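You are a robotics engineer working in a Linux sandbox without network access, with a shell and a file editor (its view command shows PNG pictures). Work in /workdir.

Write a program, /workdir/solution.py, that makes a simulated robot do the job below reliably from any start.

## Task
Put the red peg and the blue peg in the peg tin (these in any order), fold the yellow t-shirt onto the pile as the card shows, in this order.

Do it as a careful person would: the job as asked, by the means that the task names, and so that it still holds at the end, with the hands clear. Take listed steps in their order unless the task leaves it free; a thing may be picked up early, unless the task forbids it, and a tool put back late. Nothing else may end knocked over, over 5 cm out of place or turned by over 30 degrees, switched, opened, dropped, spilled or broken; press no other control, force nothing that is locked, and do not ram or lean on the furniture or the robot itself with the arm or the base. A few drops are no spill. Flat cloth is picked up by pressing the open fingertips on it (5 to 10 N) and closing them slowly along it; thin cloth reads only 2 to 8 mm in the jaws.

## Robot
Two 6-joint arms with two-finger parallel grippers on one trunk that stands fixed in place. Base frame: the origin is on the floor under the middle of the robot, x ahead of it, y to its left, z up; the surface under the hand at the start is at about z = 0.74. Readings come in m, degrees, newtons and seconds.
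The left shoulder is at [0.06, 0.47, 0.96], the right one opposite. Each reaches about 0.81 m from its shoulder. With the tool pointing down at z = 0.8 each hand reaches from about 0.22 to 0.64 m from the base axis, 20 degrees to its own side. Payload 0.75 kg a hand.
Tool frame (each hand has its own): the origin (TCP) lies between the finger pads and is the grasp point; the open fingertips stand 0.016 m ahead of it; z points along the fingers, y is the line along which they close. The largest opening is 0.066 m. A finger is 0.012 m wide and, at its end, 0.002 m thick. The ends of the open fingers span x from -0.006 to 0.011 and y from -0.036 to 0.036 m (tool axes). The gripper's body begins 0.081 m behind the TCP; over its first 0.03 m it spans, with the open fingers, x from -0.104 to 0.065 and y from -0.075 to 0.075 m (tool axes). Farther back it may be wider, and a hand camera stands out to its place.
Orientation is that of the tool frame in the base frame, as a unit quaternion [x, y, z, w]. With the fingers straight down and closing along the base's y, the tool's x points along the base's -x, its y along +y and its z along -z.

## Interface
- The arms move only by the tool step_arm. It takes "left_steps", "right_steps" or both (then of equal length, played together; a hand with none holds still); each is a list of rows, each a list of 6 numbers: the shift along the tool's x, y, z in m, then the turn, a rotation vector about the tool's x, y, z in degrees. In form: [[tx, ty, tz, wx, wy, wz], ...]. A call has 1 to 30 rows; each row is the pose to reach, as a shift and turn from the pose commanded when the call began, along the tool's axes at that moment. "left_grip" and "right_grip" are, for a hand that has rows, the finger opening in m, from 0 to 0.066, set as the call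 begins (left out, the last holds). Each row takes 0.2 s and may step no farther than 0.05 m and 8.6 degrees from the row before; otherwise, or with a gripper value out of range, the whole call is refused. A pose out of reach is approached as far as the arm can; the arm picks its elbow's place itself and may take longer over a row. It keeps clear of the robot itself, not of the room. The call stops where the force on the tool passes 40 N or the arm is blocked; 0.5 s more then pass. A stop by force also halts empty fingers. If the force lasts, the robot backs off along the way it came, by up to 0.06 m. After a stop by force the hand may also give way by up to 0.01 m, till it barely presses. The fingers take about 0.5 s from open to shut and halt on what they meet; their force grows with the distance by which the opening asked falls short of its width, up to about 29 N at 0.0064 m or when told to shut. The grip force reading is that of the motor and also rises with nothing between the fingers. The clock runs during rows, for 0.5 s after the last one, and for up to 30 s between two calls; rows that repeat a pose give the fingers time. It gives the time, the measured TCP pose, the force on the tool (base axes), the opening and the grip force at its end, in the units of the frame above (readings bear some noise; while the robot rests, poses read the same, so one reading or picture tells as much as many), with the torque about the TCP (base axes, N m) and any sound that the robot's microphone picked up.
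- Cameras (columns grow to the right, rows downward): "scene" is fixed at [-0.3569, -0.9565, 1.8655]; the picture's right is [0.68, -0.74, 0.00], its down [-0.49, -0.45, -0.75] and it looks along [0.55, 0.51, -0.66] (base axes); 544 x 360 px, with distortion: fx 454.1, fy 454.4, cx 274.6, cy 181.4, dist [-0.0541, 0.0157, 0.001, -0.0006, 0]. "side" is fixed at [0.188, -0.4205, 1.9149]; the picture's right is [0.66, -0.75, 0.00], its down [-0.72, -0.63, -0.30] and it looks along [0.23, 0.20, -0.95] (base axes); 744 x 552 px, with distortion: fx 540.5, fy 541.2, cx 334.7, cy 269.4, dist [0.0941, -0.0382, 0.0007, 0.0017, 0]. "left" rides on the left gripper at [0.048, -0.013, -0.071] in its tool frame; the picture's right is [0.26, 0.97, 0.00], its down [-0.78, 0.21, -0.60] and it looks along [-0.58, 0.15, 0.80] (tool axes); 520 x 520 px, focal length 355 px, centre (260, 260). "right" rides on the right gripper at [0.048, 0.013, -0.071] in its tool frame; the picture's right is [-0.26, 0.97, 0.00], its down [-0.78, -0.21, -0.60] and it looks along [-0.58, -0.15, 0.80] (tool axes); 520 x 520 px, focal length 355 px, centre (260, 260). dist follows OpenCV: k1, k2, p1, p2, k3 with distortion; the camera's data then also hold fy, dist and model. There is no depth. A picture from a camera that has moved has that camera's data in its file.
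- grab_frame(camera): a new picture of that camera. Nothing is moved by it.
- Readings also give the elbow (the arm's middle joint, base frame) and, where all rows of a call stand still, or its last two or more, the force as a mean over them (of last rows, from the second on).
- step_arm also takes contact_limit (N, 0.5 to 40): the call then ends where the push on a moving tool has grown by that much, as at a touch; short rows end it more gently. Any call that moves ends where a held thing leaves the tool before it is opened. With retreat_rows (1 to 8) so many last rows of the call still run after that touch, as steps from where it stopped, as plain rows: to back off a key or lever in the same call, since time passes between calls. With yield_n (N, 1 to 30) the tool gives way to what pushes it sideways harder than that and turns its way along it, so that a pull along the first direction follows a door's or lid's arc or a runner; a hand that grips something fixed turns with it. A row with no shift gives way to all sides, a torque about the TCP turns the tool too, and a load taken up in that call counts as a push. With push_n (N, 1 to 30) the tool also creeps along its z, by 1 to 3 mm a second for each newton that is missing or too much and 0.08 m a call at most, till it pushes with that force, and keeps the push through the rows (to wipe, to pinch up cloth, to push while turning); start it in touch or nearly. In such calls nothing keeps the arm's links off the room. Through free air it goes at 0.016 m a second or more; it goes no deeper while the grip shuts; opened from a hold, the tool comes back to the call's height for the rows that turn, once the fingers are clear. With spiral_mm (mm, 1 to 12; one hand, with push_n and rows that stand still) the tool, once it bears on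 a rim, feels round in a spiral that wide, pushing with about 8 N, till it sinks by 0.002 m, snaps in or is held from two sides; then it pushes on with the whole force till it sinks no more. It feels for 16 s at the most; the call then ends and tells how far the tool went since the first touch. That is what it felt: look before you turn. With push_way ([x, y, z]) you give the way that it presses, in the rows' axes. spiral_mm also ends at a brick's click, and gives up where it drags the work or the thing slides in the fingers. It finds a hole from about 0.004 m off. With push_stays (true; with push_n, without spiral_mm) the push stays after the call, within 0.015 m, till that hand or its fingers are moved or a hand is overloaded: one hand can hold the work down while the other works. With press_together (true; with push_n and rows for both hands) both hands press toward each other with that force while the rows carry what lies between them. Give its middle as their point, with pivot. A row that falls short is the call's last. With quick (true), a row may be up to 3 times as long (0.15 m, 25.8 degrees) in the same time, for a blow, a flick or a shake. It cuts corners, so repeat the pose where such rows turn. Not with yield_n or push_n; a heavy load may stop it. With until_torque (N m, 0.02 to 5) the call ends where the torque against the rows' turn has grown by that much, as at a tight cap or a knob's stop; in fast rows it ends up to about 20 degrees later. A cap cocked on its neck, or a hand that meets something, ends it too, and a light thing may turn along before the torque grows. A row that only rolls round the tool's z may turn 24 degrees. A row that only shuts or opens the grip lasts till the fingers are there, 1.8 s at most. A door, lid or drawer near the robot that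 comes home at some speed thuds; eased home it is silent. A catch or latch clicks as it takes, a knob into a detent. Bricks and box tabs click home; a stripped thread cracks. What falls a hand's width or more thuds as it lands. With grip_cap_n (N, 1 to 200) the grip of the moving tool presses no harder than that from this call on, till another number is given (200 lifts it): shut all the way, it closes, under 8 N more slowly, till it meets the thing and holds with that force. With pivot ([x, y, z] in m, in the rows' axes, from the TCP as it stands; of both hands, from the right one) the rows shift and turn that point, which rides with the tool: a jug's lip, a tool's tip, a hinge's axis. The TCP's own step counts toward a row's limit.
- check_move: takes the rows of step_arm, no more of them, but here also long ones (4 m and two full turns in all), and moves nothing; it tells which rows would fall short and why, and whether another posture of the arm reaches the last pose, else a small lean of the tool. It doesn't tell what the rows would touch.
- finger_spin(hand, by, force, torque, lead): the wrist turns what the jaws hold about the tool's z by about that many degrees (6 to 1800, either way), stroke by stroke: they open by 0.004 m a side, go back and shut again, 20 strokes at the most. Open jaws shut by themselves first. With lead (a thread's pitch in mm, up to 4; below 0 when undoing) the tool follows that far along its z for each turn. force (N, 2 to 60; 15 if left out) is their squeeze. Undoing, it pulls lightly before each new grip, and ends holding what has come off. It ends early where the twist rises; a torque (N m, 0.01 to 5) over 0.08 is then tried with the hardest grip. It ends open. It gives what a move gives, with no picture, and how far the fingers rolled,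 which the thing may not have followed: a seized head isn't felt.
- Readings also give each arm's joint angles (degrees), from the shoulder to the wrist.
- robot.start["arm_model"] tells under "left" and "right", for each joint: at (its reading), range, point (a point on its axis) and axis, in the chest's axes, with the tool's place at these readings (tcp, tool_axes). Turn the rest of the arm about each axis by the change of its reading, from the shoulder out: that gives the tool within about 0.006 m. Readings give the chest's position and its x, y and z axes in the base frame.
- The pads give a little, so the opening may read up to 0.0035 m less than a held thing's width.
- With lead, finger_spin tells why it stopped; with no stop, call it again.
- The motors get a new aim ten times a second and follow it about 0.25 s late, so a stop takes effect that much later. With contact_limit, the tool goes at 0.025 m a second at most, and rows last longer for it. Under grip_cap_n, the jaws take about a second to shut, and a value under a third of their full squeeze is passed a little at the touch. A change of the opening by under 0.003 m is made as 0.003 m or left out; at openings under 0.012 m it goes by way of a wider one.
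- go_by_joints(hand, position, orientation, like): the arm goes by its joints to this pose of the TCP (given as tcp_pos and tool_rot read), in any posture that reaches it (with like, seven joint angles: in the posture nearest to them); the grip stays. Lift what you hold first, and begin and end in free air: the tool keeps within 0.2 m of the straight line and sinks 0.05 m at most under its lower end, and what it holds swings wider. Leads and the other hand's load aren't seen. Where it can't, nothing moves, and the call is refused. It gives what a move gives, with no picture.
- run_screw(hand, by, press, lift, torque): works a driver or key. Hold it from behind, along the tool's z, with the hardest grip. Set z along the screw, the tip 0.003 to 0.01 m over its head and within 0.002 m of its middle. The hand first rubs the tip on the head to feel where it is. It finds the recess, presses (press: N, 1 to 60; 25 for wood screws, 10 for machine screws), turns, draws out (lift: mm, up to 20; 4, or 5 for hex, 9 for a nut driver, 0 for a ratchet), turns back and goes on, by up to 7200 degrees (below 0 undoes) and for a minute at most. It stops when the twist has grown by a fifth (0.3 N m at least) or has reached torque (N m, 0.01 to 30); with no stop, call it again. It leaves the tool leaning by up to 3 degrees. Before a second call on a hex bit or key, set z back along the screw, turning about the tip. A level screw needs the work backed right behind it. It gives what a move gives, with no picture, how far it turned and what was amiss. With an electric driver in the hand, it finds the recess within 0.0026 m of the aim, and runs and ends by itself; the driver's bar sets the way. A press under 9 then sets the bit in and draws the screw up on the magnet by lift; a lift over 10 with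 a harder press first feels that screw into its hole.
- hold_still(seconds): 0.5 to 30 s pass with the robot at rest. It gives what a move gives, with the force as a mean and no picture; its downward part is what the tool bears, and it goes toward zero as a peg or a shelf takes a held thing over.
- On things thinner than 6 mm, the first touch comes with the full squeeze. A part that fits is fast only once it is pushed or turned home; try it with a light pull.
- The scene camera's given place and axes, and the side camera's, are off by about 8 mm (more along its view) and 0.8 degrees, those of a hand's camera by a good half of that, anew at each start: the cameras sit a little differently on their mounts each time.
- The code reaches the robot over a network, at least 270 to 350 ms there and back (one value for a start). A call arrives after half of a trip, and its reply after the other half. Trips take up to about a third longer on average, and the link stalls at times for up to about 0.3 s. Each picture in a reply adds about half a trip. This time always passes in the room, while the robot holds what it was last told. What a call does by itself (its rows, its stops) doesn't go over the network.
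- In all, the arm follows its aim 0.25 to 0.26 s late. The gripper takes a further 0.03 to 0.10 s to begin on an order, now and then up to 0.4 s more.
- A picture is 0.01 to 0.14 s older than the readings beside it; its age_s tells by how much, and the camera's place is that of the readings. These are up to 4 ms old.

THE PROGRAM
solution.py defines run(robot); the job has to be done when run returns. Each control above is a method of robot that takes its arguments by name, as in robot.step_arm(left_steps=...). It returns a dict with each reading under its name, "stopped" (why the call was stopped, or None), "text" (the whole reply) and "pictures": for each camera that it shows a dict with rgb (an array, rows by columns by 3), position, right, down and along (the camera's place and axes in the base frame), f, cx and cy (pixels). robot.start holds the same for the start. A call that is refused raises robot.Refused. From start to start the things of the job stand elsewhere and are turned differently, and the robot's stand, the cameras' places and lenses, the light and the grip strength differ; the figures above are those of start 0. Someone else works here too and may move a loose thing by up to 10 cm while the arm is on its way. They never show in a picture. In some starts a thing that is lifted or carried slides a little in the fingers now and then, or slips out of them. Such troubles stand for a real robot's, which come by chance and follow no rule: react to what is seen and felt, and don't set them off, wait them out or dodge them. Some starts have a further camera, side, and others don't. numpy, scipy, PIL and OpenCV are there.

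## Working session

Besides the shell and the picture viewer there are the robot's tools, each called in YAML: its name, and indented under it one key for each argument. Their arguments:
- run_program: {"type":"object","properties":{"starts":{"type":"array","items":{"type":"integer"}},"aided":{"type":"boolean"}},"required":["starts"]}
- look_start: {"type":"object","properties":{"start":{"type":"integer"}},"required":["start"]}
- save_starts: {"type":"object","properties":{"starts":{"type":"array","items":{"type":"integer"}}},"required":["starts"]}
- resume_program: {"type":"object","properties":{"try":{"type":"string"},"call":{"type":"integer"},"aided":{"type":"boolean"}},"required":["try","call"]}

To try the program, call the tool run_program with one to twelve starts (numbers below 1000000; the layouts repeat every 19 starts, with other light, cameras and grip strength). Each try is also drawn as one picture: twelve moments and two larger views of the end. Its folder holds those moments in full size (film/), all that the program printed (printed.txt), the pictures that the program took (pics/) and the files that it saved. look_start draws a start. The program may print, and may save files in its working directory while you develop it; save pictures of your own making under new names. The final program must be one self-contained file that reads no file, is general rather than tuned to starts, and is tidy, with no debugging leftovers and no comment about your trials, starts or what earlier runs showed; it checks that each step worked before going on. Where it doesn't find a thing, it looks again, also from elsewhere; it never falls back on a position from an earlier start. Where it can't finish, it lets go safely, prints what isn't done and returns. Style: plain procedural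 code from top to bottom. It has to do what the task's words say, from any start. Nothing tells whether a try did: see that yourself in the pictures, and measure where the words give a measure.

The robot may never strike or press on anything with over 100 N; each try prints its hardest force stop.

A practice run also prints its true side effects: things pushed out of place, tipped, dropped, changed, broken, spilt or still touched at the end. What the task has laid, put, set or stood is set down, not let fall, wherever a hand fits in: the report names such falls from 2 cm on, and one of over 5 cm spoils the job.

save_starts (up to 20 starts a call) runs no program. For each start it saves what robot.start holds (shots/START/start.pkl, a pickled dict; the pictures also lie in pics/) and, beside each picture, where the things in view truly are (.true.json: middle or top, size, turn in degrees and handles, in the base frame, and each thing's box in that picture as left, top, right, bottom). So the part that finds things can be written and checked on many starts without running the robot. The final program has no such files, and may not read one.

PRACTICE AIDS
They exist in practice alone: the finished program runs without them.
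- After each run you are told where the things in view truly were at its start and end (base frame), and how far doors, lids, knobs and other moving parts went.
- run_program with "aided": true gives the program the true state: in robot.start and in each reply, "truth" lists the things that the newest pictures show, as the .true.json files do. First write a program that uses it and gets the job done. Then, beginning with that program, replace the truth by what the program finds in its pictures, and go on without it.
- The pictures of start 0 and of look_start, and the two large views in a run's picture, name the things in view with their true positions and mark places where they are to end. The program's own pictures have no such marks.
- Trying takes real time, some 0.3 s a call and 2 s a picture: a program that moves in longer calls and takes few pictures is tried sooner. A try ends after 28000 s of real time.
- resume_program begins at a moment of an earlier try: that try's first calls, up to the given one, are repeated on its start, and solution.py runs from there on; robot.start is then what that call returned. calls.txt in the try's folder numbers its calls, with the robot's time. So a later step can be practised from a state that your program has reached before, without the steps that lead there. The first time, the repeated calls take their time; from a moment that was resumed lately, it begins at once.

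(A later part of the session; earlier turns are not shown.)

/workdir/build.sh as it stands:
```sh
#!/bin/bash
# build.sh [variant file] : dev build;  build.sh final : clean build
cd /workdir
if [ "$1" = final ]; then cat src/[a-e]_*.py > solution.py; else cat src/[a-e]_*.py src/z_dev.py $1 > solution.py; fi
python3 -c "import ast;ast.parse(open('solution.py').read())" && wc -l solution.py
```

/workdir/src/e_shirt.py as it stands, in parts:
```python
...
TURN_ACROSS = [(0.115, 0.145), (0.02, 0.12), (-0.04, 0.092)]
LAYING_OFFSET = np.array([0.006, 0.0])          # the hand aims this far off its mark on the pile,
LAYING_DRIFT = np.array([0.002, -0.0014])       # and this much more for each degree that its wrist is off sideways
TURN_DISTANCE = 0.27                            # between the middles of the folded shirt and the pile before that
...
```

```bash
cd /workdir && cat src/a_head.py src/c_move.py && cat var/tr.py && cat src/z_dev.py
```

```text
"""Puts two pegs in their tin, then folds a t-shirt onto a pile.

The left hand does the pegs and the right hand the shirt.  Everything is found with the hand
cameras: first from above, then from close by just before the fingers touch it.
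"""
from itertools import product

import cv2
import numpy as np
from scipy.optimize import least_squares
from scipy.spatial.transform import Rotation

TABLE = 0.74
UP = np.array([0.0, 0.0, 1.0])
OPEN = 0.066
TIP = 0.016                                     # the fingertips stand this far ahead of the TCP
SHOULDER = {"left": np.array([0.06, 0.47, 0.96]), "right": np.array([0.06, -0.47, 0.96])}
MIRROR = {"left": -1, "right": 1}

# Outlines in each thing's own frame.  For garments the first axis runs from hem to collar.
HALF_SHIRT = [(0.0, 0.168), (0.262, 0.168), (0.249, 0.21), (0.342, 0.262), (0.415, 0.14),
              (0.435, 0.075), (0.45, 0.06), (0.435, 0.0)]
SHIRT = np.array(HALF_SHIRT + [(u, -v) for u, v in HALF_SHIRT[-2::-1]])
NECK = np.array([0.44, 0.06])                   # the left end of the collar
SLEEVE_GRIP = np.array([0.317, 0.209])          # the place pinched on the left sleeve
SLEEVE_ANGLE = 27.3
HALF_FOLDED = [(-0.108, 0.0), (-0.105, 0.075), (-0.093, 0.085), (0.0, 0.089), (0.093, 0.089), (0.098, 0.064),
               (0.11, 0.052), (0.098, 0.02)]
FOLDED = np.array(HALF_FOLDED + [(u, -v) for u, v in HALF_FOLDED[:0:-1]])
HALF_TIN = [(0.07, 0.029), (0.064, 0.035), (-0.064, 0.035), (-0.07, 0.029)]
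TIN = np.array(HALF_TIN + [(-u, -v) for u, v in HALF_TIN])
TIN_RIM = TABLE + 0.035
PEG_TOP = TABLE + 0.016
PILE_TOP = TABLE + 0.042

FOCAL, CENTRE = 355.0, np.array([260, 260])     # of the hand cameras, in pixels
# The open fingers in the right hand's picture, tip corner first; the left hand's is its mirror image.
FINGERS = [np.array([(141, 222), (155, 248), (103, 580), (-60, 580), (-60, 326)]),
           np.array([(378, 165), (381, 198), (580, 560), (580, 179)])]
# What the left hand's fingers and a peg between them hide of its picture.
HELD_PEG = np.array([(-60, 250), (205, 165), (240, -60), (440, -60), (365, 190), (580, 340), (580, 580), (-60, 580)])

state = {}


# ---------------------------------------------------------------- arms

def facing(heading, tilt=0.0, roll=0.0):
    """Fingers down, closing across the heading; tilt swings their tips toward the heading."""
    return (Rotation.from_euler("ZY", [heading, -tilt], degrees=True).as_matrix() @ np.diag([-1.0, 1, -1])
            @ Rotation.from_euler("z", roll, degrees=True).as_matrix())


def leaning(orientation, direction, angle):
    """The same orientation with the fingertips swung toward a direction."""
    return Rotation.from_rotvec(np.radians(angle) * at_height(unit(direction - 90), 0)).as_matrix() @ orientation


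def between(first, second, share):
    return first @ Rotation.from_rotvec(Rotation.from_matrix(first.T @ second).as_rotvec() * share).as_matrix()


def tips_at(point, orientation):
    """The tool's pose that puts the middle between its fingertips at a point."""
    return np.asarray(point, float) - TIP * orientation[:, 2], orientation


def as_read(hand, position, orientation):
    return position, wrist_error(hand, position, orientation).T @ orientation


def joint_angles(hand, position, orientation):
    """Shoulder, elbow and wrist pitch for a pose as it is read."""
    upper, fore = 0.3059, 0.3
    wrist = position - 0.2 * orientation[:, 2] - SHOULDER[hand]
    radius = np.hypot(wrist[0], wrist[1])
    elbow = np.arccos(np.clip((wrist @ wrist - upper ** 2 - fore ** 2) / (2 * upper * fore), -1, 1))
    shoulder = np.arctan2(radius, wrist[2]) - np.arctan2(fore * np.sin(elbow), upper + fore * np.cos(elbow))
    forearm = at_height(wrist[:2] / radius * np.sin(shoulder + elbow), np.cos(shoulder + elbow))
    return np.degrees([shoulder, elbow, np.arccos(forearm @ orientation[:, 2])]) + [-11.3, 11.3, 0]


def feasible(hand, position, orientation):
    """Whether the arm reaches a pose with the gripper's body clear of the robot's stand."""
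    read = as_read(hand, position, orientation)[1]
    shoulder, elbow, wrist = joint_angles(hand, position, read)
    corners = np.array([(x, y, -0.081) for x in (-0.104, 0.065) for y in (-0.075, 0.075)])
    body = np.concatenate([corners @ orientation.T, corners @ read.T]) + position
    return shoulder < 68 and elbow > 30 and wrist < 122 and bool(np.all((body[:, 0] > 0.175) | (body[:, 2] > 0.92)))


def upright(hand, points, heading, roll=0.0, tilt=0.0):
    """The orientation at a heading, as near to a tilt as may be, with which the fingertips reach all the points."""
    choices = [facing(heading, tilt + change, roll) for change in sorted(range(-20, 91), key=abs)]
    return next((c for c in choices if all(feasible(hand, *tips_at(p, c)) for p in points)), choices[0])


def reading(hand):
    reply = state["reply"]
    return np.array(reply[hand + "_tcp_pos"]), Rotation.from_quat(reply[hand + "_tool_rot"]).as_matrix()


def aim(hand):
    """The pose last commanded."""
    position, orientation = state[hand]
    return position, wrist_error(hand, position, orientation) @ orientation


def gap(hand):
    return state["reply"][hand + "_finger_gap"]


def holds_peg():
    return 0.008 < gap("left") < 0.022


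def move(hand, poses, step=0.045, grip=None, hold=0):
    """Takes the tool through poses, slowly where its joints have far to go.  Tells whether it got there."""
    rows = [state[hand]]
    for pose in poses:
        (p0, r0), (p1, r1) = rows[-1], as_read(hand, *pose)
        shares = np.linspace(0, 1, 21)
        joints = np.array([joint_angles(hand, p0 + (p1 - p0) * s, between(r0, r1, s)) for s in shares])
        least = max(np.linalg.norm(p1 - p0) / step, np.degrees(Rotation.from_matrix(r0.T @ r1).magnitude()) / 8.4) / 20
        cost = np.concatenate([[0], np.cumsum(np.maximum(np.abs(np.diff(joints[:, :2], axis=0)).max(1) / 8, least + 1e-9))])
        count = max(1, int(np.ceil(cost[-1] - 1e-6)))
        rows += [(p0 + (p1 - p0) * s, between(r0, r1, s))
                 for s in np.interp(np.linspace(0, cost[-1], count + 1)[1:], cost, shares)]
    rows = (rows[1:] or rows) + rows[-1:] * hold
    for first in range(0, len(rows), 30):
        p0, r0 = state[hand]
        order = {hand + "_steps": [[*(r0.T @ (p - p0)).tolist(),
                                    *Rotation.from_matrix(r0.T @ r).as_rotvec(degrees=True).tolist()]
                                   for p, r in rows[first:first + 30]]}
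        if grip is not None:
            order[hand + "_grip"] = float(grip)
        reply = state["reply"] = state["robot"].step_arm(**order)
        if reply["stopped"] or "out of reach" in reply["text"]:
            state[hand] = reading(hand)
            return False
        state[hand] = rows[first:first + 30][-1]
    return True


def travel(hand, position, orientation):
    """Goes to a pose by a way that stays well over the table and what is on it.  Empty fingers open."""
    here, turned = aim(hand)
    safe, grip = (TIN_RIM + 0.06, None) if hand == "left" and holds_peg() else (TABLE + 0.12, OPEN)
    stops = []
    if np.linalg.norm((position - here)[:2]) > 0.05 or position[2] > safe + 0.005:
        if here[2] < safe - 0.01:
            stops.append((at_height(here[:2] - 0.02 * unit(bearing(here - SHOULDER[hand])), safe), turned))
        if position[2] < safe - 0.01:
            stops.append((at_height(position, safe), orientation))
    if not move(hand, stops + [(position, orientation)], grip=grip):
        move(hand, [(position, orientation)], step=0.025, grip=grip)


def lag(hand):
    """How far the tool is short of its command, sideways."""
    return at_height(state[hand][0] - reading(hand)[0], 0)


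def softness(position):
    """How far the right hand gives way upward for each newton."""
    return np.sum((position - SHOULDER["right"])[:2] ** 2) / 210


def press(position, orientation, force):
    """Lowers the right hand, coming from just above, till it presses with this force at about this pose.

    Gives the offset from that pose that it is then aiming at.
    """
    move("right", [(position + UP * 0.012, orientation)], step=0.012)
    idle = state["reply"]["right_force"][2]
    offset = 0.7 * lag("right") - UP * 0.6 * force * softness(position)
    for _ in range(8):
        move("right", [(position + offset, orientation)], step=0.006)
        missing = force - max(state["reply"]["right_force"][2] - idle, 0)
        if missing < 2:
            break
        offset = offset - UP * np.clip(missing * softness(position), 0.002, 0.008)
    return aim("right")[0] - position


def take_picture(hand):
    reply = state["reply"] = {**state["reply"], **state["robot"].grab_frame(camera=hand)}
    return make_view(hand, reply["pictures"][hand], *reading(hand), gap(hand) > OPEN - 0.003)


def look(hand, point, distance, heading=None):
    """Aims the hand's camera at a point, as nearly from above as the arm allows, and takes a picture."""
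    heading = bearing(point - SHOULDER[hand]) if heading is None else heading
    offset = np.array([0.048 - 0.44 * distance, (0.013 - 0.115 * distance) * MIRROR[hand], 0.89 * distance - 0.071])
    for tilt in range(-20, 50, 3):
        orientation = facing(heading, tilt)
        if feasible(hand, point - orientation @ offset, orientation):
            break
    travel(hand, point - orientation @ offset, orientation)
    return take_picture(hand)


def hover(hand, point, orientation, height=0.06):
    """Holds the open fingertips over a point and takes a picture."""
    travel(hand, *tips_at(point + UP * height, orientation))
    return take_picture(hand)
def truth(tag):
    r = state['robot'].r.grab_frame(camera='right'); T = {t['name']: t for t in r.get('truth', [])}
    if 'folded blue t-shirt' in T: b = T['folded blue t-shirt']; state['tp'] = np.array([*b['centre'][:2], b['yaw'] + 90])
    y = T.get('yellow t-shirt')
    if y and 'tp' in state: log('TRUTH', tag, 'c', (to_own(state['tp'], y['centre']) * 1000).round().astype(int), 'z', y['centre'][2], 'top', y['top_z'], 'corners', (to_own(state['tp'], y['corners']) * 1000).round().astype(int).tolist(), 'neck', (to_own(state['tp'], y['neck']) * 1000).round().astype(int))
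_lp = locate_pile
def locate_pile(*a):
    r = _lp(*a); truth('table'); return r
_so = smooth_on
def smooth_on(pile):
    measure_on_pile(pile); truth('laid'); state['combing'] = 1; _so(pile); state['combing'] = 0
_cb = comb
def comb(pose, height):
    _cb(pose, height)
    if state.get('combing'): truth(f'comb{height:.3f}')


# ---- development hooks
import os, re, time, pickle
np.set_printoptions(precision=4, suppress=True, linewidth=200)
K = int(re.search(r'start(\d+)', os.getcwd()).group(1)) if 'start' in os.getcwd() else 0
def log(*a):
    with open('log.txt', 'a') as f: print(*a, file=f)
def _short(x):
    if isinstance(x, dict): return 'view'
    if isinstance(x, (tuple, list)): return '(' + ','.join(_short(y) for y in x) + ')' if len(x) < 6 else '[..]'
    if isinstance(x, np.ndarray): return str(x.round(3)) if x.size <= 3 else '#'
    return f'{x:.4f}' if isinstance(x, float) else str(x)
def _trace(name):
    f = globals()[name]
    def g(*a, **k):
        r = f(*a, **k); log(f"{state['reply']['time']:.1f} #{state.get('calls',0)} {name}{_short(a)} -> {_short(r)}"); return r
    globals()[name] = g
_move = move
def move(hand, poses, **k):
    r = _move(hand, poses, **k); y = state['reply']; p = reading(hand)[0]
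    log(f"      mv t={y['time']:.1f} #{state.get('calls',0)} p={p} d={((p-state[hand][0])*1000).round().astype(int)} F={y[hand+'_force']} gap={gap(hand)}", '' if r else 'STOP ' + str(y['stopped']) + ' '.join(l for l in y['text'].split('\n') if 'out of reach' in l), [l for l in y['text'].split('\n') if 'sound' in l.lower() or 'heard' in l] or '')
    return r
def dump(view, pose, reach, z, tag, outl=()):
    pts, own = plane(pose, reach, 0.001); im = sample(view, 'rgb', pts, z).copy()
    for o, c in outl:
        q = (to_own(np.array(pose), o) - own[0, 0]) / 0.001; cv2.polylines(im, [np.round(q[:, ::-1] * 16).astype(np.int32)], True, c, 1, cv2.LINE_AA, shift=4)
    state['n'] = state.get('n', 0) + 1; cv2.imwrite(f"o{state['n']:02d}_{tag}.png", im[::-1, ::-1, ::-1])
_mc = measure_cloth
def measure_cloth(view, z, guess):
    r = _mc(view, z, guess)
    if r is not None:
        box = to_base(r[0], np.array([(1, 1), (1, -1), (-1, -1), (-1, 1)]) * r[1] / 2)
        if z > PILE_TOP:
            dump(view, guess, (0.17, 0.15), z, 'final', [(box, (255, 0, 0)), (to_base(guess, FOLDED), (0, 0, 255))]); log('FINAL', (to_own(guess, r[0]) * 1000).round(), round(r[0][2] - guess[2], 1), (r[1] * 1000).round(), round(len(r[2]) * 4e-6 / np.prod(r[1]), 3))
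        elif r[1][0] > 0.33: dump(view, r[0], (0.25, 0.15), z, 'strip', [(box, (255, 0, 0))])
        else: dump(view, r[0], (0.17, 0.15), z, 'packet', [(box, (255, 0, 0))])
    return r
_fs = find_shirt
def find_shirt(view, left_of=-1.0):
    r = _fs(view, left_of)
    if left_of > -1 and r is not None: dump(view, (*to_base(r, (0.22, 0.06)), r[2]), (0.25, 0.22), TABLE + .003, 'half', [(to_base(r, SHIRT), (255, 0, 0))])
    return r
_fsl = find_sleeve
def find_sleeve(view, shirt, side, *a):
    r = _fsl(view, shirt, side, *a)
    if a: dump(view, (*to_base(shirt, (0.3, 0.19 * side)), shirt[2]), (0.11, 0.11), TABLE + .003, 'sl' + 'RxL'[side + 1], [(to_base(shirt, SHIRT), (255, 0, 0))] + ([] if r is None else [(to_base(r, SHIRT), (0, 0, 255))]))
    return r
_cal = calibrate
def calibrate(views, *a):
    r = _cal(views, *a); log('ERR', views[0]['hand'], state[views[0]['hand'] + '_error']); return r
_cl = calibrate_left
def calibrate_left(s):
    _cl(s); log('ERR left', state['left_error'])
for _n in 'tin_stayed lower_to find_tin find_peg in_tin carry_peg calibrate gather find_shirt find_sleeve find_pile fold_corner fold_sleeve press slide measure_cloth edge_offset pinch_edge fold_hem_up turn_onto_pile draw_back askew'.split(): _trace(_n)
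_tpth = turning_path
def turning_path(*a):
    state['turn'] = a[4:]; return _tpth(*a)
_top = turn_onto_pile
def turn_onto_pile(*a):
    r = _top(*a); log('TURN', *state['turn']); return r
class _Count:
    def __init__(s, r): s.r = r; s.start = r.start; s.Refused = r.Refused
    def step_arm(s, **k): state['calls'] = state.get('calls', 0) + 1; return s.r.step_arm(**k)
    def grab_frame(s, **k):
        state['calls'] = state.get('calls', 0) + 1; r = s.r.grab_frame(**k)
        if 'truth' in r: pickle.dump(r['truth'], open(f"t{state['calls']:03d}.pkl", 'wb'))
        return r
_tp = take_picture
def take_picture(hand):
    v = _tp(hand); y = state['reply']
    pickle.dump((hand, y['pictures'][hand], reading(hand), state.get(hand + '_error', np.zeros(3)), gap(hand) > OPEN - 0.003), open(f"v{state['calls']:03d}.pkl", 'wb')); return v
_run = run
def run(robot):
    if 'variant' in globals(): variant()
    _run(_Count(robot))
```

```bash
cd /workdir && python3 - <<'E'
s=open('src/e_shirt.py').read()
s=s.replace("LAYING_OFFSET = np.array([0.006, 0.0])          #","LAYING_OFFSET = np.array([0.006, 0.004])        #")
s=s.replace("LAYING_DRIFT = np.array([0.002, -0.0014])       #","LAYING_DRIFT = np.array([0.002, -0.001])        #")
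open('src/e_shirt.py','w').write(s)
E
grep -n "LAYING" src/e_shirt.py; ./build.sh var/tr.py; cat src/b_see.py src/d_pegs.py
```

```text
16:LAYING_OFFSET = np.array([0.006, 0.004])        # the hand aims this far off its mark on the pile,
17:LAYING_DRIFT = np.array([0.002, -0.001])        # and this much more for each degree that its wrist is off sideways
268:    du, dv = LAYING_OFFSET + LAYING_DRIFT * state["right_error"][1]
1183 solution.py


# ---------------------------------------------------------------- plane geometry

def unit(angle):
    return np.array([np.cos(np.radians(angle)), np.sin(np.radians(angle))])


def wrap(angle, period=360.0):
    return (angle + period / 2) % period - period / 2


def bearing(vector):
    return float(np.degrees(np.arctan2(vector[1], vector[0])))


def to_base(pose, points):
    """Base x, y of points given in the frame of a pose (x, y, heading)."""
    return np.asarray(pose[:2]) + np.asarray(points, float) @ np.array([unit(pose[2]), unit(pose[2] + 90)])


def to_own(pose, points):
    return (np.asarray(points, float)[..., :2] - pose[:2]) @ np.array([unit(pose[2]), unit(pose[2] + 90)]).T


def turned(pose, point, angle):
    """A pose turned about a point of its own frame."""
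    return np.array([*(to_base(pose, point) - to_base((0, 0, pose[2] + angle), point)), pose[2] + angle])


def at_height(xy, z):
    return np.array([xy[0], xy[1], z])


def on(pose, u, v, height=0.0):
    """The base point over a place given in a pose's frame."""
    return at_height(to_base(pose, (u, v)), TABLE + height)


def way(heading):
    return at_height(unit(heading), 0)


# ---------------------------------------------------------------- pictures

def finger_outlines(hand):
    return [f if hand == "right" else f * [-1, 1] + [519, 0] for f in FINGERS]


def locate_fingers(hand, grey):
    """Finds the dark, open fingertips in all pictures so far, and from them how the camera sits on its mount."""
    state[hand + "_brightest"] = np.maximum(state.get(hand + "_brightest", grey), grey)
    brightest = cv2.copyMakeBorder(state[hand + "_brightest"], 20, 20, 20, 20, cv2.BORDER_REPLICATE)
    bell = cv2.getGaussianKernel(121, 30, cv2.CV_32F)
    outlines, rows, moved = [], [], []
    for outline, depth in zip(finger_outlines(hand), (0.1012, 0.0912)):
        col, row = outline[0] + 20
        shape = cv2.fillPoly(np.zeros((121, 121), np.float32), [(outline - outline[0] + 60).astype(np.int32)], 1)
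        edge = (cv2.GaussianBlur(shape, (0, 0), 8) - cv2.GaussianBlur(shape, (0, 0), 1)) * (bell @ bell.T)
        match = cv2.matchTemplate(brightest[row - 115:row + 116, col - 115:col + 116], edge - edge.mean(), cv2.TM_CCORR)
        _, best, _, place = cv2.minMaxLoc(match)
        if best < 0.2 * np.abs(edge).sum():
            return
        shift = np.array(place) - 55
        outlines.append(outline + shift)
        x, y = (outlines[-1][0] - CENTRE) / FOCAL
        rows += [(-1, 0, x), (0, -1, y)]
        moved += list(shift * depth / FOCAL)
    state[hand + "_fingers"] = outlines
    state[hand + "_mount"] = np.linalg.lstsq(np.array(rows), np.array(moved), rcond=None)[0]


def wrist_error(hand, position, orientation):
    """The turn from the tool's orientation as it is read to the true one."""
    along = orientation[:, 2]
    across = at_height(unit(bearing(position - 0.2 * along - SHOULDER[hand]) + 90), 0)
    turn = np.radians(state.get(hand + "_error", np.zeros(3))) @ np.array([across, np.cross(across, along), along])
    return Rotation.from_rotvec(turn).as_matrix()


def hulls(mask):
    """A mask with each of its larger patches filled out to its convex hull."""
    closed = cv2.morphologyEx(mask.astype(np.uint8), cv2.MORPH_CLOSE, np.ones((5, 5)))
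    filled = np.zeros_like(closed)
    for contour in cv2.findContours(closed, cv2.RETR_EXTERNAL, cv2.CHAIN_APPROX_NONE)[0]:
        if len(contour) > 100:
            cv2.fillConvexPoly(filled, cv2.convexHull(contour), 1)
    return filled > 0


def make_view(hand, picture, position, orientation, is_open=True):
    """A picture with its camera's data and a layer for each colour: 1 where it is, -1 where not, 0 where hidden."""
    view = {"hand": hand, "tool": (position, orientation), "f": picture["f"], "centre": np.array([picture["cx"], picture["cy"]]),
            "axes": np.array([picture["right"], picture["down"], picture["along"]], float),
            "position": np.array(picture["position"], float), "rgb": picture["rgb"]}
    red, green, blue = cv2.split(cv2.GaussianBlur(picture["rgb"].astype(np.float32), (0, 0), 1.0) + 4)
    view["grey"] = np.log(red + green + blue)
    free = np.ones(picture["rgb"].shape[:2], np.uint8)
    if is_open:
        locate_fingers(hand, view["grey"])
        for outline in state.get(hand + "_fingers", finger_outlines(hand)):
            cv2.fillPoly(free, [outline.astype(np.int32)], 0)
        free = cv2.erode(free, np.ones((17, 17) if hand + "_fingers" in state else (61, 61), np.uint8))
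    else:
        cv2.fillPoly(free, [HELD_PEG.astype(np.int32)], 0)
    warm, gold = np.log(red / green), np.log(green / blue)
    lit = np.maximum(np.maximum(red, green), blue) > 30
    yellow, glare = gold - 0.7 * warm, green > 180                          # colours are paler in glare
    wood = max(np.median(np.append(yellow[(green > 120) & (gold > 0.17) & (yellow < 0.33)], 0.2)), 0.12)
    view["free"] = free.astype(np.float32)
    for name, mask in (("yellow", lit & (warm > -0.02) & np.where(glare, yellow > 0.1 + 1.5 * wood, (yellow > 0.4) & (gold > 0.5))),
                       ("red", lit & (warm > 0.55) & (warm - gold > 0.4)),
                       ("blue", lit & (warm + gold < -0.08) & (gold < 0)),
                       ("cool", lit & (warm + gold < 0.15)),
                       ("green", hulls((free > 0) & (green > 20) & (warm < 0.05) & (red < 190) & (gold > 0) & (gold < 0.6)
                                       & (gold - warm > 0.09)))):
        view[name] = np.where(mask, 1, -1).astype(np.float32) * view["free"]
    return view


def sample(view, layer, points, z):
    """A layer of the picture at base points x, y on the height z; 0 where it doesn't show them."""
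    tcp, turn = view["tool"][0], wrist_error(view["hand"], *view["tool"])
    points = np.concatenate([points, np.full(points.shape[:-1] + (1,), z)], -1)
    rays = ((points - tcp) @ turn + tcp - view["position"]) @ view["axes"].T - state.get(view["hand"] + "_mount", 0)
    pixels = (view["centre"] - 0.5 + view["f"] * rays[..., :2] / np.maximum(rays[..., 2:], 1e-3)).astype(np.float32)
    return cv2.remap(view[layer], np.clip(pixels, -9, 9999), None, cv2.INTER_LINEAR)


def plane(pose, reach, step):
    """A grid of base points around a pose, along its axes, and the same in its own frame."""
    reach = np.broadcast_to(reach, 2)
    own = np.stack(np.meshgrid(*[np.arange(-round(r / step), round(r / step) + 1) * step for r in reach],
                               indexing="ij"), -1)
    return to_base(pose, own), own


def search_outline(view, layer, outline, z, guess, shift, turns, step, left_of=-1.0):
    """Best pose of an outline within `shift` of a guess, turned by one of `turns`.

    Only its part left of `left_of` counts.  Also gives how well the picture agrees with it (-1 to 1)
    and the share of it that the picture shows.
    """
    margin = 0.02
    half = np.round((np.abs(outline).max(0) + margin) / step).astype(int)
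    inside = np.zeros(2 * half + 1, np.uint8)
    cv2.fillPoly(inside, [np.round((outline / step + half)[:, ::-1] * 16).astype(np.int32)], 1, shift=4)
    around = cv2.distanceTransform(1 - inside, cv2.DIST_L2, 3) < margin / step
    shape = np.where(inside > 0, 1, -1.0 * around).astype(np.float32)
    shape[:, (np.arange(shape.shape[1]) - half[1]) * step < left_of] = 0
    best = None
    for heading in guess[2] + np.array(turns, float):
        points, _ = plane((guess[0], guess[1], heading), (half + round(shift / step)) * step, step)
        seen = sample(view, layer, points, z)
        agree = cv2.matchTemplate(seen, shape, cv2.TM_CCORR)
        shown = cv2.matchTemplate(np.abs(seen), np.abs(shape), cv2.TM_CCORR)
        _, score, _, (col, row) = cv2.minMaxLoc(agree - (0.5 if shift > 0.05 else 0.9) * shown)
        if best is None or score > best[0]:
            best = (score, np.array([*points[row + half[0], col + half[1]], heading]), agree[row, col], shown[row, col])
    return best[1], best[2] / max(best[3], 1), best[3] / np.abs(shape).sum()


def fit_outline(views, layer, outline, z, pose, left_of=-1.0, freedom=1, wrists=([],)):
    """Pulls an outline from a nearby pose onto the edges in the views.

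    `freedom` tells which of x, y and heading may change.
    With first guesses `wrists`, the wrist's error (pitch, side, roll) is fitted along with it and kept.
    """
    edge = np.concatenate([np.linspace(a, b, int(np.linalg.norm(b - a) / 0.004) + 2)[:-1]
                           for a, b in zip(outline, np.roll(outline, -1, 0))])
    edge = edge[edge[:, 1] > left_of]
    for view in views:
        mask = (view[layer] > 0).astype(np.uint8)
        view["distance"] = cv2.distanceTransform(mask, cv2.DIST_L2, 5) - cv2.distanceTransform(1 - mask, cv2.DIST_L2, 5)
        view["clear"] = cv2.erode(view["free"], np.ones((9, 9)), borderValue=0)

    def posed(values):
        if len(values) > 3:
            state[views[0]["hand"] + "_error"] = values[3:]
        return pose + values[:3] * [0.01, 0.01, 1] * freedom

    def misfit(values):
        points = to_base(posed(values), edge)[None]
        return np.concatenate([sample(v, "distance", points, z)[0] * (sample(v, "clear", points, z)[0] > 0.99)
                               * (v["position"][2] - z) / 0.4 for v in views] + [0.3 * values])

    def slopes(values):
        return np.stack([misfit(values + d) - misfit(values - d) for d in 0.1 * np.eye(len(values))], 1) / 0.2

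    fits = []
    for wrist in wrists:
        rough = least_squares(misfit, np.append(np.zeros(3), wrist), slopes, loss="cauchy", f_scale=8, max_nfev=30)
        fits.append(least_squares(misfit, rough.x, slopes, loss="cauchy", f_scale=2, max_nfev=30))
    return posed(min(fits, key=lambda fit: fit.cost).x)


def calibrate(views, far, near, layer, outline, z):
    """Finds the wrist's error from an outline that seems to lie at `far` in the first view, from high up,
    and at `near` in the second, from close by.  Gives its true pose.
    """
    hand, high, low = views[0]["hand"], views[0]["tool"][0], views[1]["tool"][0]
    lean = np.degrees((far - near)[:2] / (high[2] - low[2]))
    azimuth = bearing(high - SHOULDER[hand])
    wrist = state.get(hand + "_error", np.zeros(3)) + [lean @ unit(azimuth), lean @ unit(azimuth + 90), 0]
    guesses = [wrist] + [wrist * [0.5, 1, 1] + [0, 0, roll] for roll in (-4, 4)]
    return fit_outline(views, layer, outline, z, near, wrists=guesses)


def blobs(view, layer, z, centre, reach, step=0.002):
    """The connected patches of one colour around a place, as arrays of base points, largest first."""
    points, _ = plane((centre[0], centre[1], 0), reach, step)
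    mask = cv2.morphologyEx((sample(view, layer, points, z) > 0).astype(np.uint8), cv2.MORPH_OPEN, np.ones((3, 3)))
    count, labels = cv2.connectedComponents(mask)
    return sorted((points[labels == k] for k in range(1, count)), key=len, reverse=True)


def find_shirt(view, left_of=-1.0):
    """Pose of the open shirt or of its left part (middle of the hem, heading to the collar), or None."""
    pose = search_outline(view, "yellow", SHIRT, TABLE, (0.3, -0.25, 0), 0.3, range(-40, 41, 5), 0.006, left_of)[0]
    pose, agree, shown = search_outline(view, "yellow", SHIRT, TABLE, pose, 0.05, range(-16, 17, 2), 0.004, left_of)
    return fit_outline([view], "yellow", SHIRT, TABLE + 0.002, pose, left_of) if agree > 0.75 and shown > 0.45 else None


def find_sleeve(view, shirt, side, turns=(0,)):
    """The pose of a shirt whose sleeve would lie as it does in a close view, or None."""
    fits = [search_outline(view, "yellow", SHIRT, TABLE + 0.002, turned(shirt, SLEEVE_GRIP * [1, side], angle), 0.05, [0], 0.002)
            for angle in turns]
    pose, agree, _ = max(fits, key=lambda fit: fit[1])
    return fit_outline([view], "yellow", SHIRT, TABLE + 0.002, pose, freedom=(1, 1, len(turns) > 1)) if agree > 0.8 else None


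def measure_cloth(view, z, guess):
    """The rectangle round the yellow cloth near a pose: its middle and heading, its size, and the cloth's points."""
    view["printed"] = np.maximum(view["yellow"], view["red"])
    patches = blobs(view, "printed", z, guess, 0.32)
    if not patches or len(patches[0]) < 3000:
        return None
    best = None
    for heading in guess[2] + np.arange(-30, 30.1, 0.5):
        low, high = np.percentile(to_own(np.array([0, 0, heading]), patches[0]), (1, 99), axis=0)
        if best is None or np.prod(high - low) < np.prod(best[1]):
            best = np.array([*to_base((0, 0, heading), (low + high) / 2), heading]), high - low
    return best[0], best[1] / 0.98, patches[0]


def edge_offset(view, point, outward, z):
    """How far beyond a point, in the direction `outward`, the yellow cloth ends; None if that doesn't show."""
    points, own = plane((point[0], point[1], outward), (0.045, 0.015), 0.001)
    profile = sample(view, "yellow", points, z).mean(1)
    end = int(np.argmax(np.cumsum(profile)))
    return own[end, 0, 0] if profile[:end].sum() > 5 and profile[end:].sum() < -5 else None


def find_pile(view):
    """Pose of the folded shirt on top of the pile (middle, heading to the collar), or None."""
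    z = PILE_TOP - 0.008
    pose = search_outline(view, "cool", FOLDED, z, (0.45, -0.6, 0), 0.35, range(-90, 90, 6), 0.006)[0]
    turns = [half + turn for half in (0, 180) for turn in range(-6, 7)]
    pose, agree, shown = search_outline(view, "cool", FOLDED, z, pose, 0.02, turns, 0.002)
    pose[2] = wrap(pose[2])
    return fit_outline([view], "cool", FOLDED, z, pose) if agree > 0.7 and shown > 0.5 else None


def find_tin(view, near, reach):
    """Pose of the tin's rim, or None."""
    pose = search_outline(view, "green", TIN, TIN_RIM, (near[0], near[1], 0), reach, range(0, 180, 8), 0.004)[0]
    pose, agree, shown = search_outline(view, "green", TIN, TIN_RIM, pose, 0.012, range(-8, 9), 0.001)
    return fit_outline([view], "green", TIN, TIN_RIM, pose) if agree > 0.6 and shown > 0.45 else None


def find_peg(view, colour, near, reach):
    """Pose of a peg (middle, heading to its head) found by its coloured head and its two legs, or None."""
    z = PEG_TOP - 0.003
    heads = [b for b in blobs(view, colour, z, near, reach, 0.001) if 250 < len(b) < 1500]
    if not heads:
        return None
    head = heads[0]
    middle = head.mean(0)
    axis = bearing(np.linalg.eigh(np.cov(head.T))[1][:, 1])
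    across = np.arange(-12, 13) * 0.001
    legs = np.cos(np.pi * (np.abs(across) - 0.004) / 0.004) * (np.abs(across) < 0.009)
    legs -= legs.mean()
    best = None
    for heading in [axis + half + turn for half in (0, 180) for turn in range(-16, 17, 2)]:
        points, _ = plane((*(middle - 0.043 * unit(heading)), heading), (0.02, 0.015), 0.001)
        shown = sample(view, "free", points, z).min(1) > 0.99
        if shown.sum() > 12:
            profile = np.median(sample(view, "grey", points, z)[shown], 0)
            score = np.correlate(profile, legs).max()
            if best is None or score > best[0]:
                best = (score, heading)
    if best is None or best[0] < 1.0:
        return None
    return np.array([*(middle - 0.027 * unit(best[1])), best[1]])


# ---------------------------------------------------------------- pegs

PEG_AREA = ((0.44, 0.12), (0.25, 0.36))         # middle and half size of the left hand's part of the table
PEG_LOOKOUTS = [(0.38, 0.15), (0.36, 0.0), (0.38, 0.28), (0.33, -0.1), (0.52, 0.1), (0.3, 0.1), (0.52, 0.3)]


def calibrate_left(shirt):
    """Finds the left wrist's error from the shirt, whose true pose the right hand has measured."""
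    views = [look("left", on(shirt, u, v), 0.42) for u, v in ((0.28, 0.2), (0.12, 0.14))]
    guesses = [(pitch, side, 0) for pitch in (-4, 0, 4) for side in (-4, 0, 4)]
    fit_outline(views, "yellow", SHIRT, TABLE + 0.002, shirt, freedom=0, wrists=guesses)
    agree = max(search_outline(view, "yellow", SHIRT, TABLE + 0.002, shirt, 0.004, [0], 0.004)[1] for view in views)
    if agree < 0.8 or np.abs(state["left_error"]).max() > 9:
        state["left_error"] = np.zeros(3)


def heading_of(orientation):
    return bearing(orientation[:, 1]) - 90


def reaches(point, orientation):
    return all(feasible("left", *tips_at(point + UP * z, orientation)) for z in (-0.004, 0.07))


def grip_over(point, axis):
    """An orientation of the left hand that closes across an axis at a point; None if out of reach."""
    outward = bearing(point - SHOULDER["left"])
    now = np.clip(wrap(heading_of(aim("left")[1]) - outward), -60, 60)
    roll = now + wrap(axis - outward - now, 180)
    rolls = [roll, wrap(roll + 180)] if abs(now) < 35 and abs(roll) > 55 else [roll]
    for angle, roll, direction in product(range(0, 31, 3), rolls, (outward, outward / 2 - 90, 180)):
        orientation = leaning(facing(outward + roll), direction, angle)
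        if reaches(point, orientation):
            return orientation
    return None


def locate_tin(tin=None):
    """Finds the tin from close by, and from above if need be.  Gives its pose and the close view, or None."""
    heading = 0 if tin is None else tin[2]
    for spot in [None] + PEG_LOOKOUTS:
        if spot is not None:
            tin = find_tin(look("left", at_height(spot, TABLE), 0.4), PEG_AREA[0], 0.33)
        for _ in range(3):
            orientation = None if tin is None else grip_over(at_height(tin, TIN_RIM), tin[2])
            if orientation is None:
                break
            view = hover("left", at_height(tin[:2] + 0.035 * orientation[:2, 0], TIN_RIM), orientation, 0.045)
            before, tin = tin, find_tin(view, tin, 0.12)
            if tin is not None and np.linalg.norm(tin[:2] - before[:2]) < 0.015:
                return np.array([*tin[:2], heading + wrap(tin[2] - heading, 180)]), view
    return None


def in_tin(view, colour, tin):
    """The place of a peg's head in the tin's frame; None if it isn't seen in there."""
    places = [to_own(tin, head.mean(0)) for head in blobs(view, colour, PEG_TOP + 0.004, tin, 0.1, 0.001) if len(head) > 60]
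    return next((place for place in places if np.all(np.abs(place) < (0.066, 0.033))), None)


def locate_peg(colour, hint=None):
    """Finds a peg from above, then from just over it.  Gives its pose, or None."""
    for spot in ([] if hint is None else [hint[:2]]) + PEG_LOOKOUTS:
        peg = find_peg(look("left", at_height(spot, TABLE), 0.38), colour, *PEG_AREA)
        for _ in range(3):
            orientation = None if peg is None else grip_over(at_height(peg, TABLE), peg[2])
            if orientation is None:
                break
            view = hover("left", at_height(peg[:2] - 0.025 * unit(heading_of(orientation)), TABLE), orientation, 0.065)
            before, peg = peg, find_peg(view, colour, peg, 0.15)
            if peg is not None and np.linalg.norm(peg[:2] - before[:2]) < 0.02:
                return peg
    return None


def lower_to(point, orientation, entry=None, grip=None):
    """Brings the left hand's fingertips down to a point, allowing for how the arm trails its command.

    Down to the height of the tin's rim they keep over `entry`.  Gives how far above the point they came to rest.
    """
    entry = point if entry is None else entry
    move("left", [tips_at(entry + UP * height, orientation) for height in (0.07, 0.045)], step=0.03, grip=grip)
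    trail = np.zeros(3)
    for stop in (entry + UP * 0.033, entry + UP * 0.021, point + UP * 0.015, point, point):
        trail = 0.3 * trail + 0.7 * (state["left"][0] - reading("left")[0])
        move("left", [tips_at(stop + trail, orientation)], step=0.012)
        short = reading("left")[0][2] - tips_at(point, orientation)[0][2]
        if short < 0.004 or state["reply"]["left_force"][2] > 10:
            break
    return short


def lift_left(grip=None):
    move("left", [(at_height(reading("left")[0], TIN_RIM + 0.06), aim("left")[1])], step=0.02, grip=grip)


def tin_stayed(tin, orientation):
    """Looks past the peg in the hand at one end of the tin, and tells whether that is still in its place."""
    rim = at_height(tin, TIN_RIM)
    choices = [leaning(orientation, bearing(rim - SHOULDER["left"]), angle) for angle in range(0, 21, 4)]
    poses = [(rim - choice @ (-0.055, -0.062, 0.096), choice) for choice in choices]
    travel("left", *next((pose for pose in poses if feasible("left", *pose)), poses[0]))
    return search_outline(take_picture("left"), "green", TIN, TIN_RIM, tin, 0.008, [0], 0.001)[1] > 0.75


def carry_peg(peg, tin, offset):
    """Takes a peg by its middle and lays it in the tin, `offset` from the middle line, or else back on the table.

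    Gives the place where the hand ended.
    """
    home = at_height(peg, TABLE + 0.003)
    grasp = grip_over(home, peg[2])
    if grasp is None:
        return peg
    lower_to(home, grasp, grip=0.042)
    move("left", [], grip=0.0, hold=2)
    for allowed in (0.011, 0.017):                                          # at last it may lie on the other peg
        lift_left()
        slot, entry = (on(tin, 0, v, 0.009) for v in (offset, np.clip(offset, -0.012, 0.012)))
        release = grip_over(slot, tin[2])
        if release is None or not (holds_peg() and tin_stayed(tin, release) and holds_peg()):
            break
        leant = leaning(release, tin[2] + 90 * np.sign(offset), 12)          # keeps the outer finger off the wall
        if reaches(slot, leant):
            release = leant
        slant = UP * 0.045 * abs((release @ grasp.T @ way(peg[2]))[2])      # one end of the peg hangs this much lower
        if lower_to(slot + slant, release, entry + slant) < allowed:
            move("left", [], grip=gap("left") + 0.008, hold=1)
            break
        offset += 0.003 * np.sign(offset)
    if holds_peg():
        lift_left()
        travel("left", *tips_at(home + UP * 0.07, grasp))
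        lower_to(home, grasp)
        move("left", [], grip=0.03, hold=1)
    lift_left(max(gap("left"), 0.022))
    return reading("left")[0]


def put_pegs_in_tin():
    """Gives the colours of the pegs that are not seen in the tin at the end."""
    missing, tin, hints = ["red", "blue"], None, {}
    for attempt in range(9):
        found = locate_tin(tin)
        if found is None:
            break
        tin, view = found
        places = {colour: in_tin(view, colour, tin) for colour in ("red", "blue")}
        missing = [colour for colour, place in places.items() if place is None]
        if not missing or attempt == 8:
            break
        colour = missing[attempt // 3 % len(missing)]
        peg = locate_peg(colour, hints.get(colour))
        if peg is not None:
            taken = [place[1] for place in places.values() if place is not None]
            offset = np.copysign(np.clip(0.026 - abs(taken[0]), 0.012, 0.021), -taken[0]) if taken else 0.012
            hints[colour] = carry_peg(peg, tin, offset)
    return missing
```

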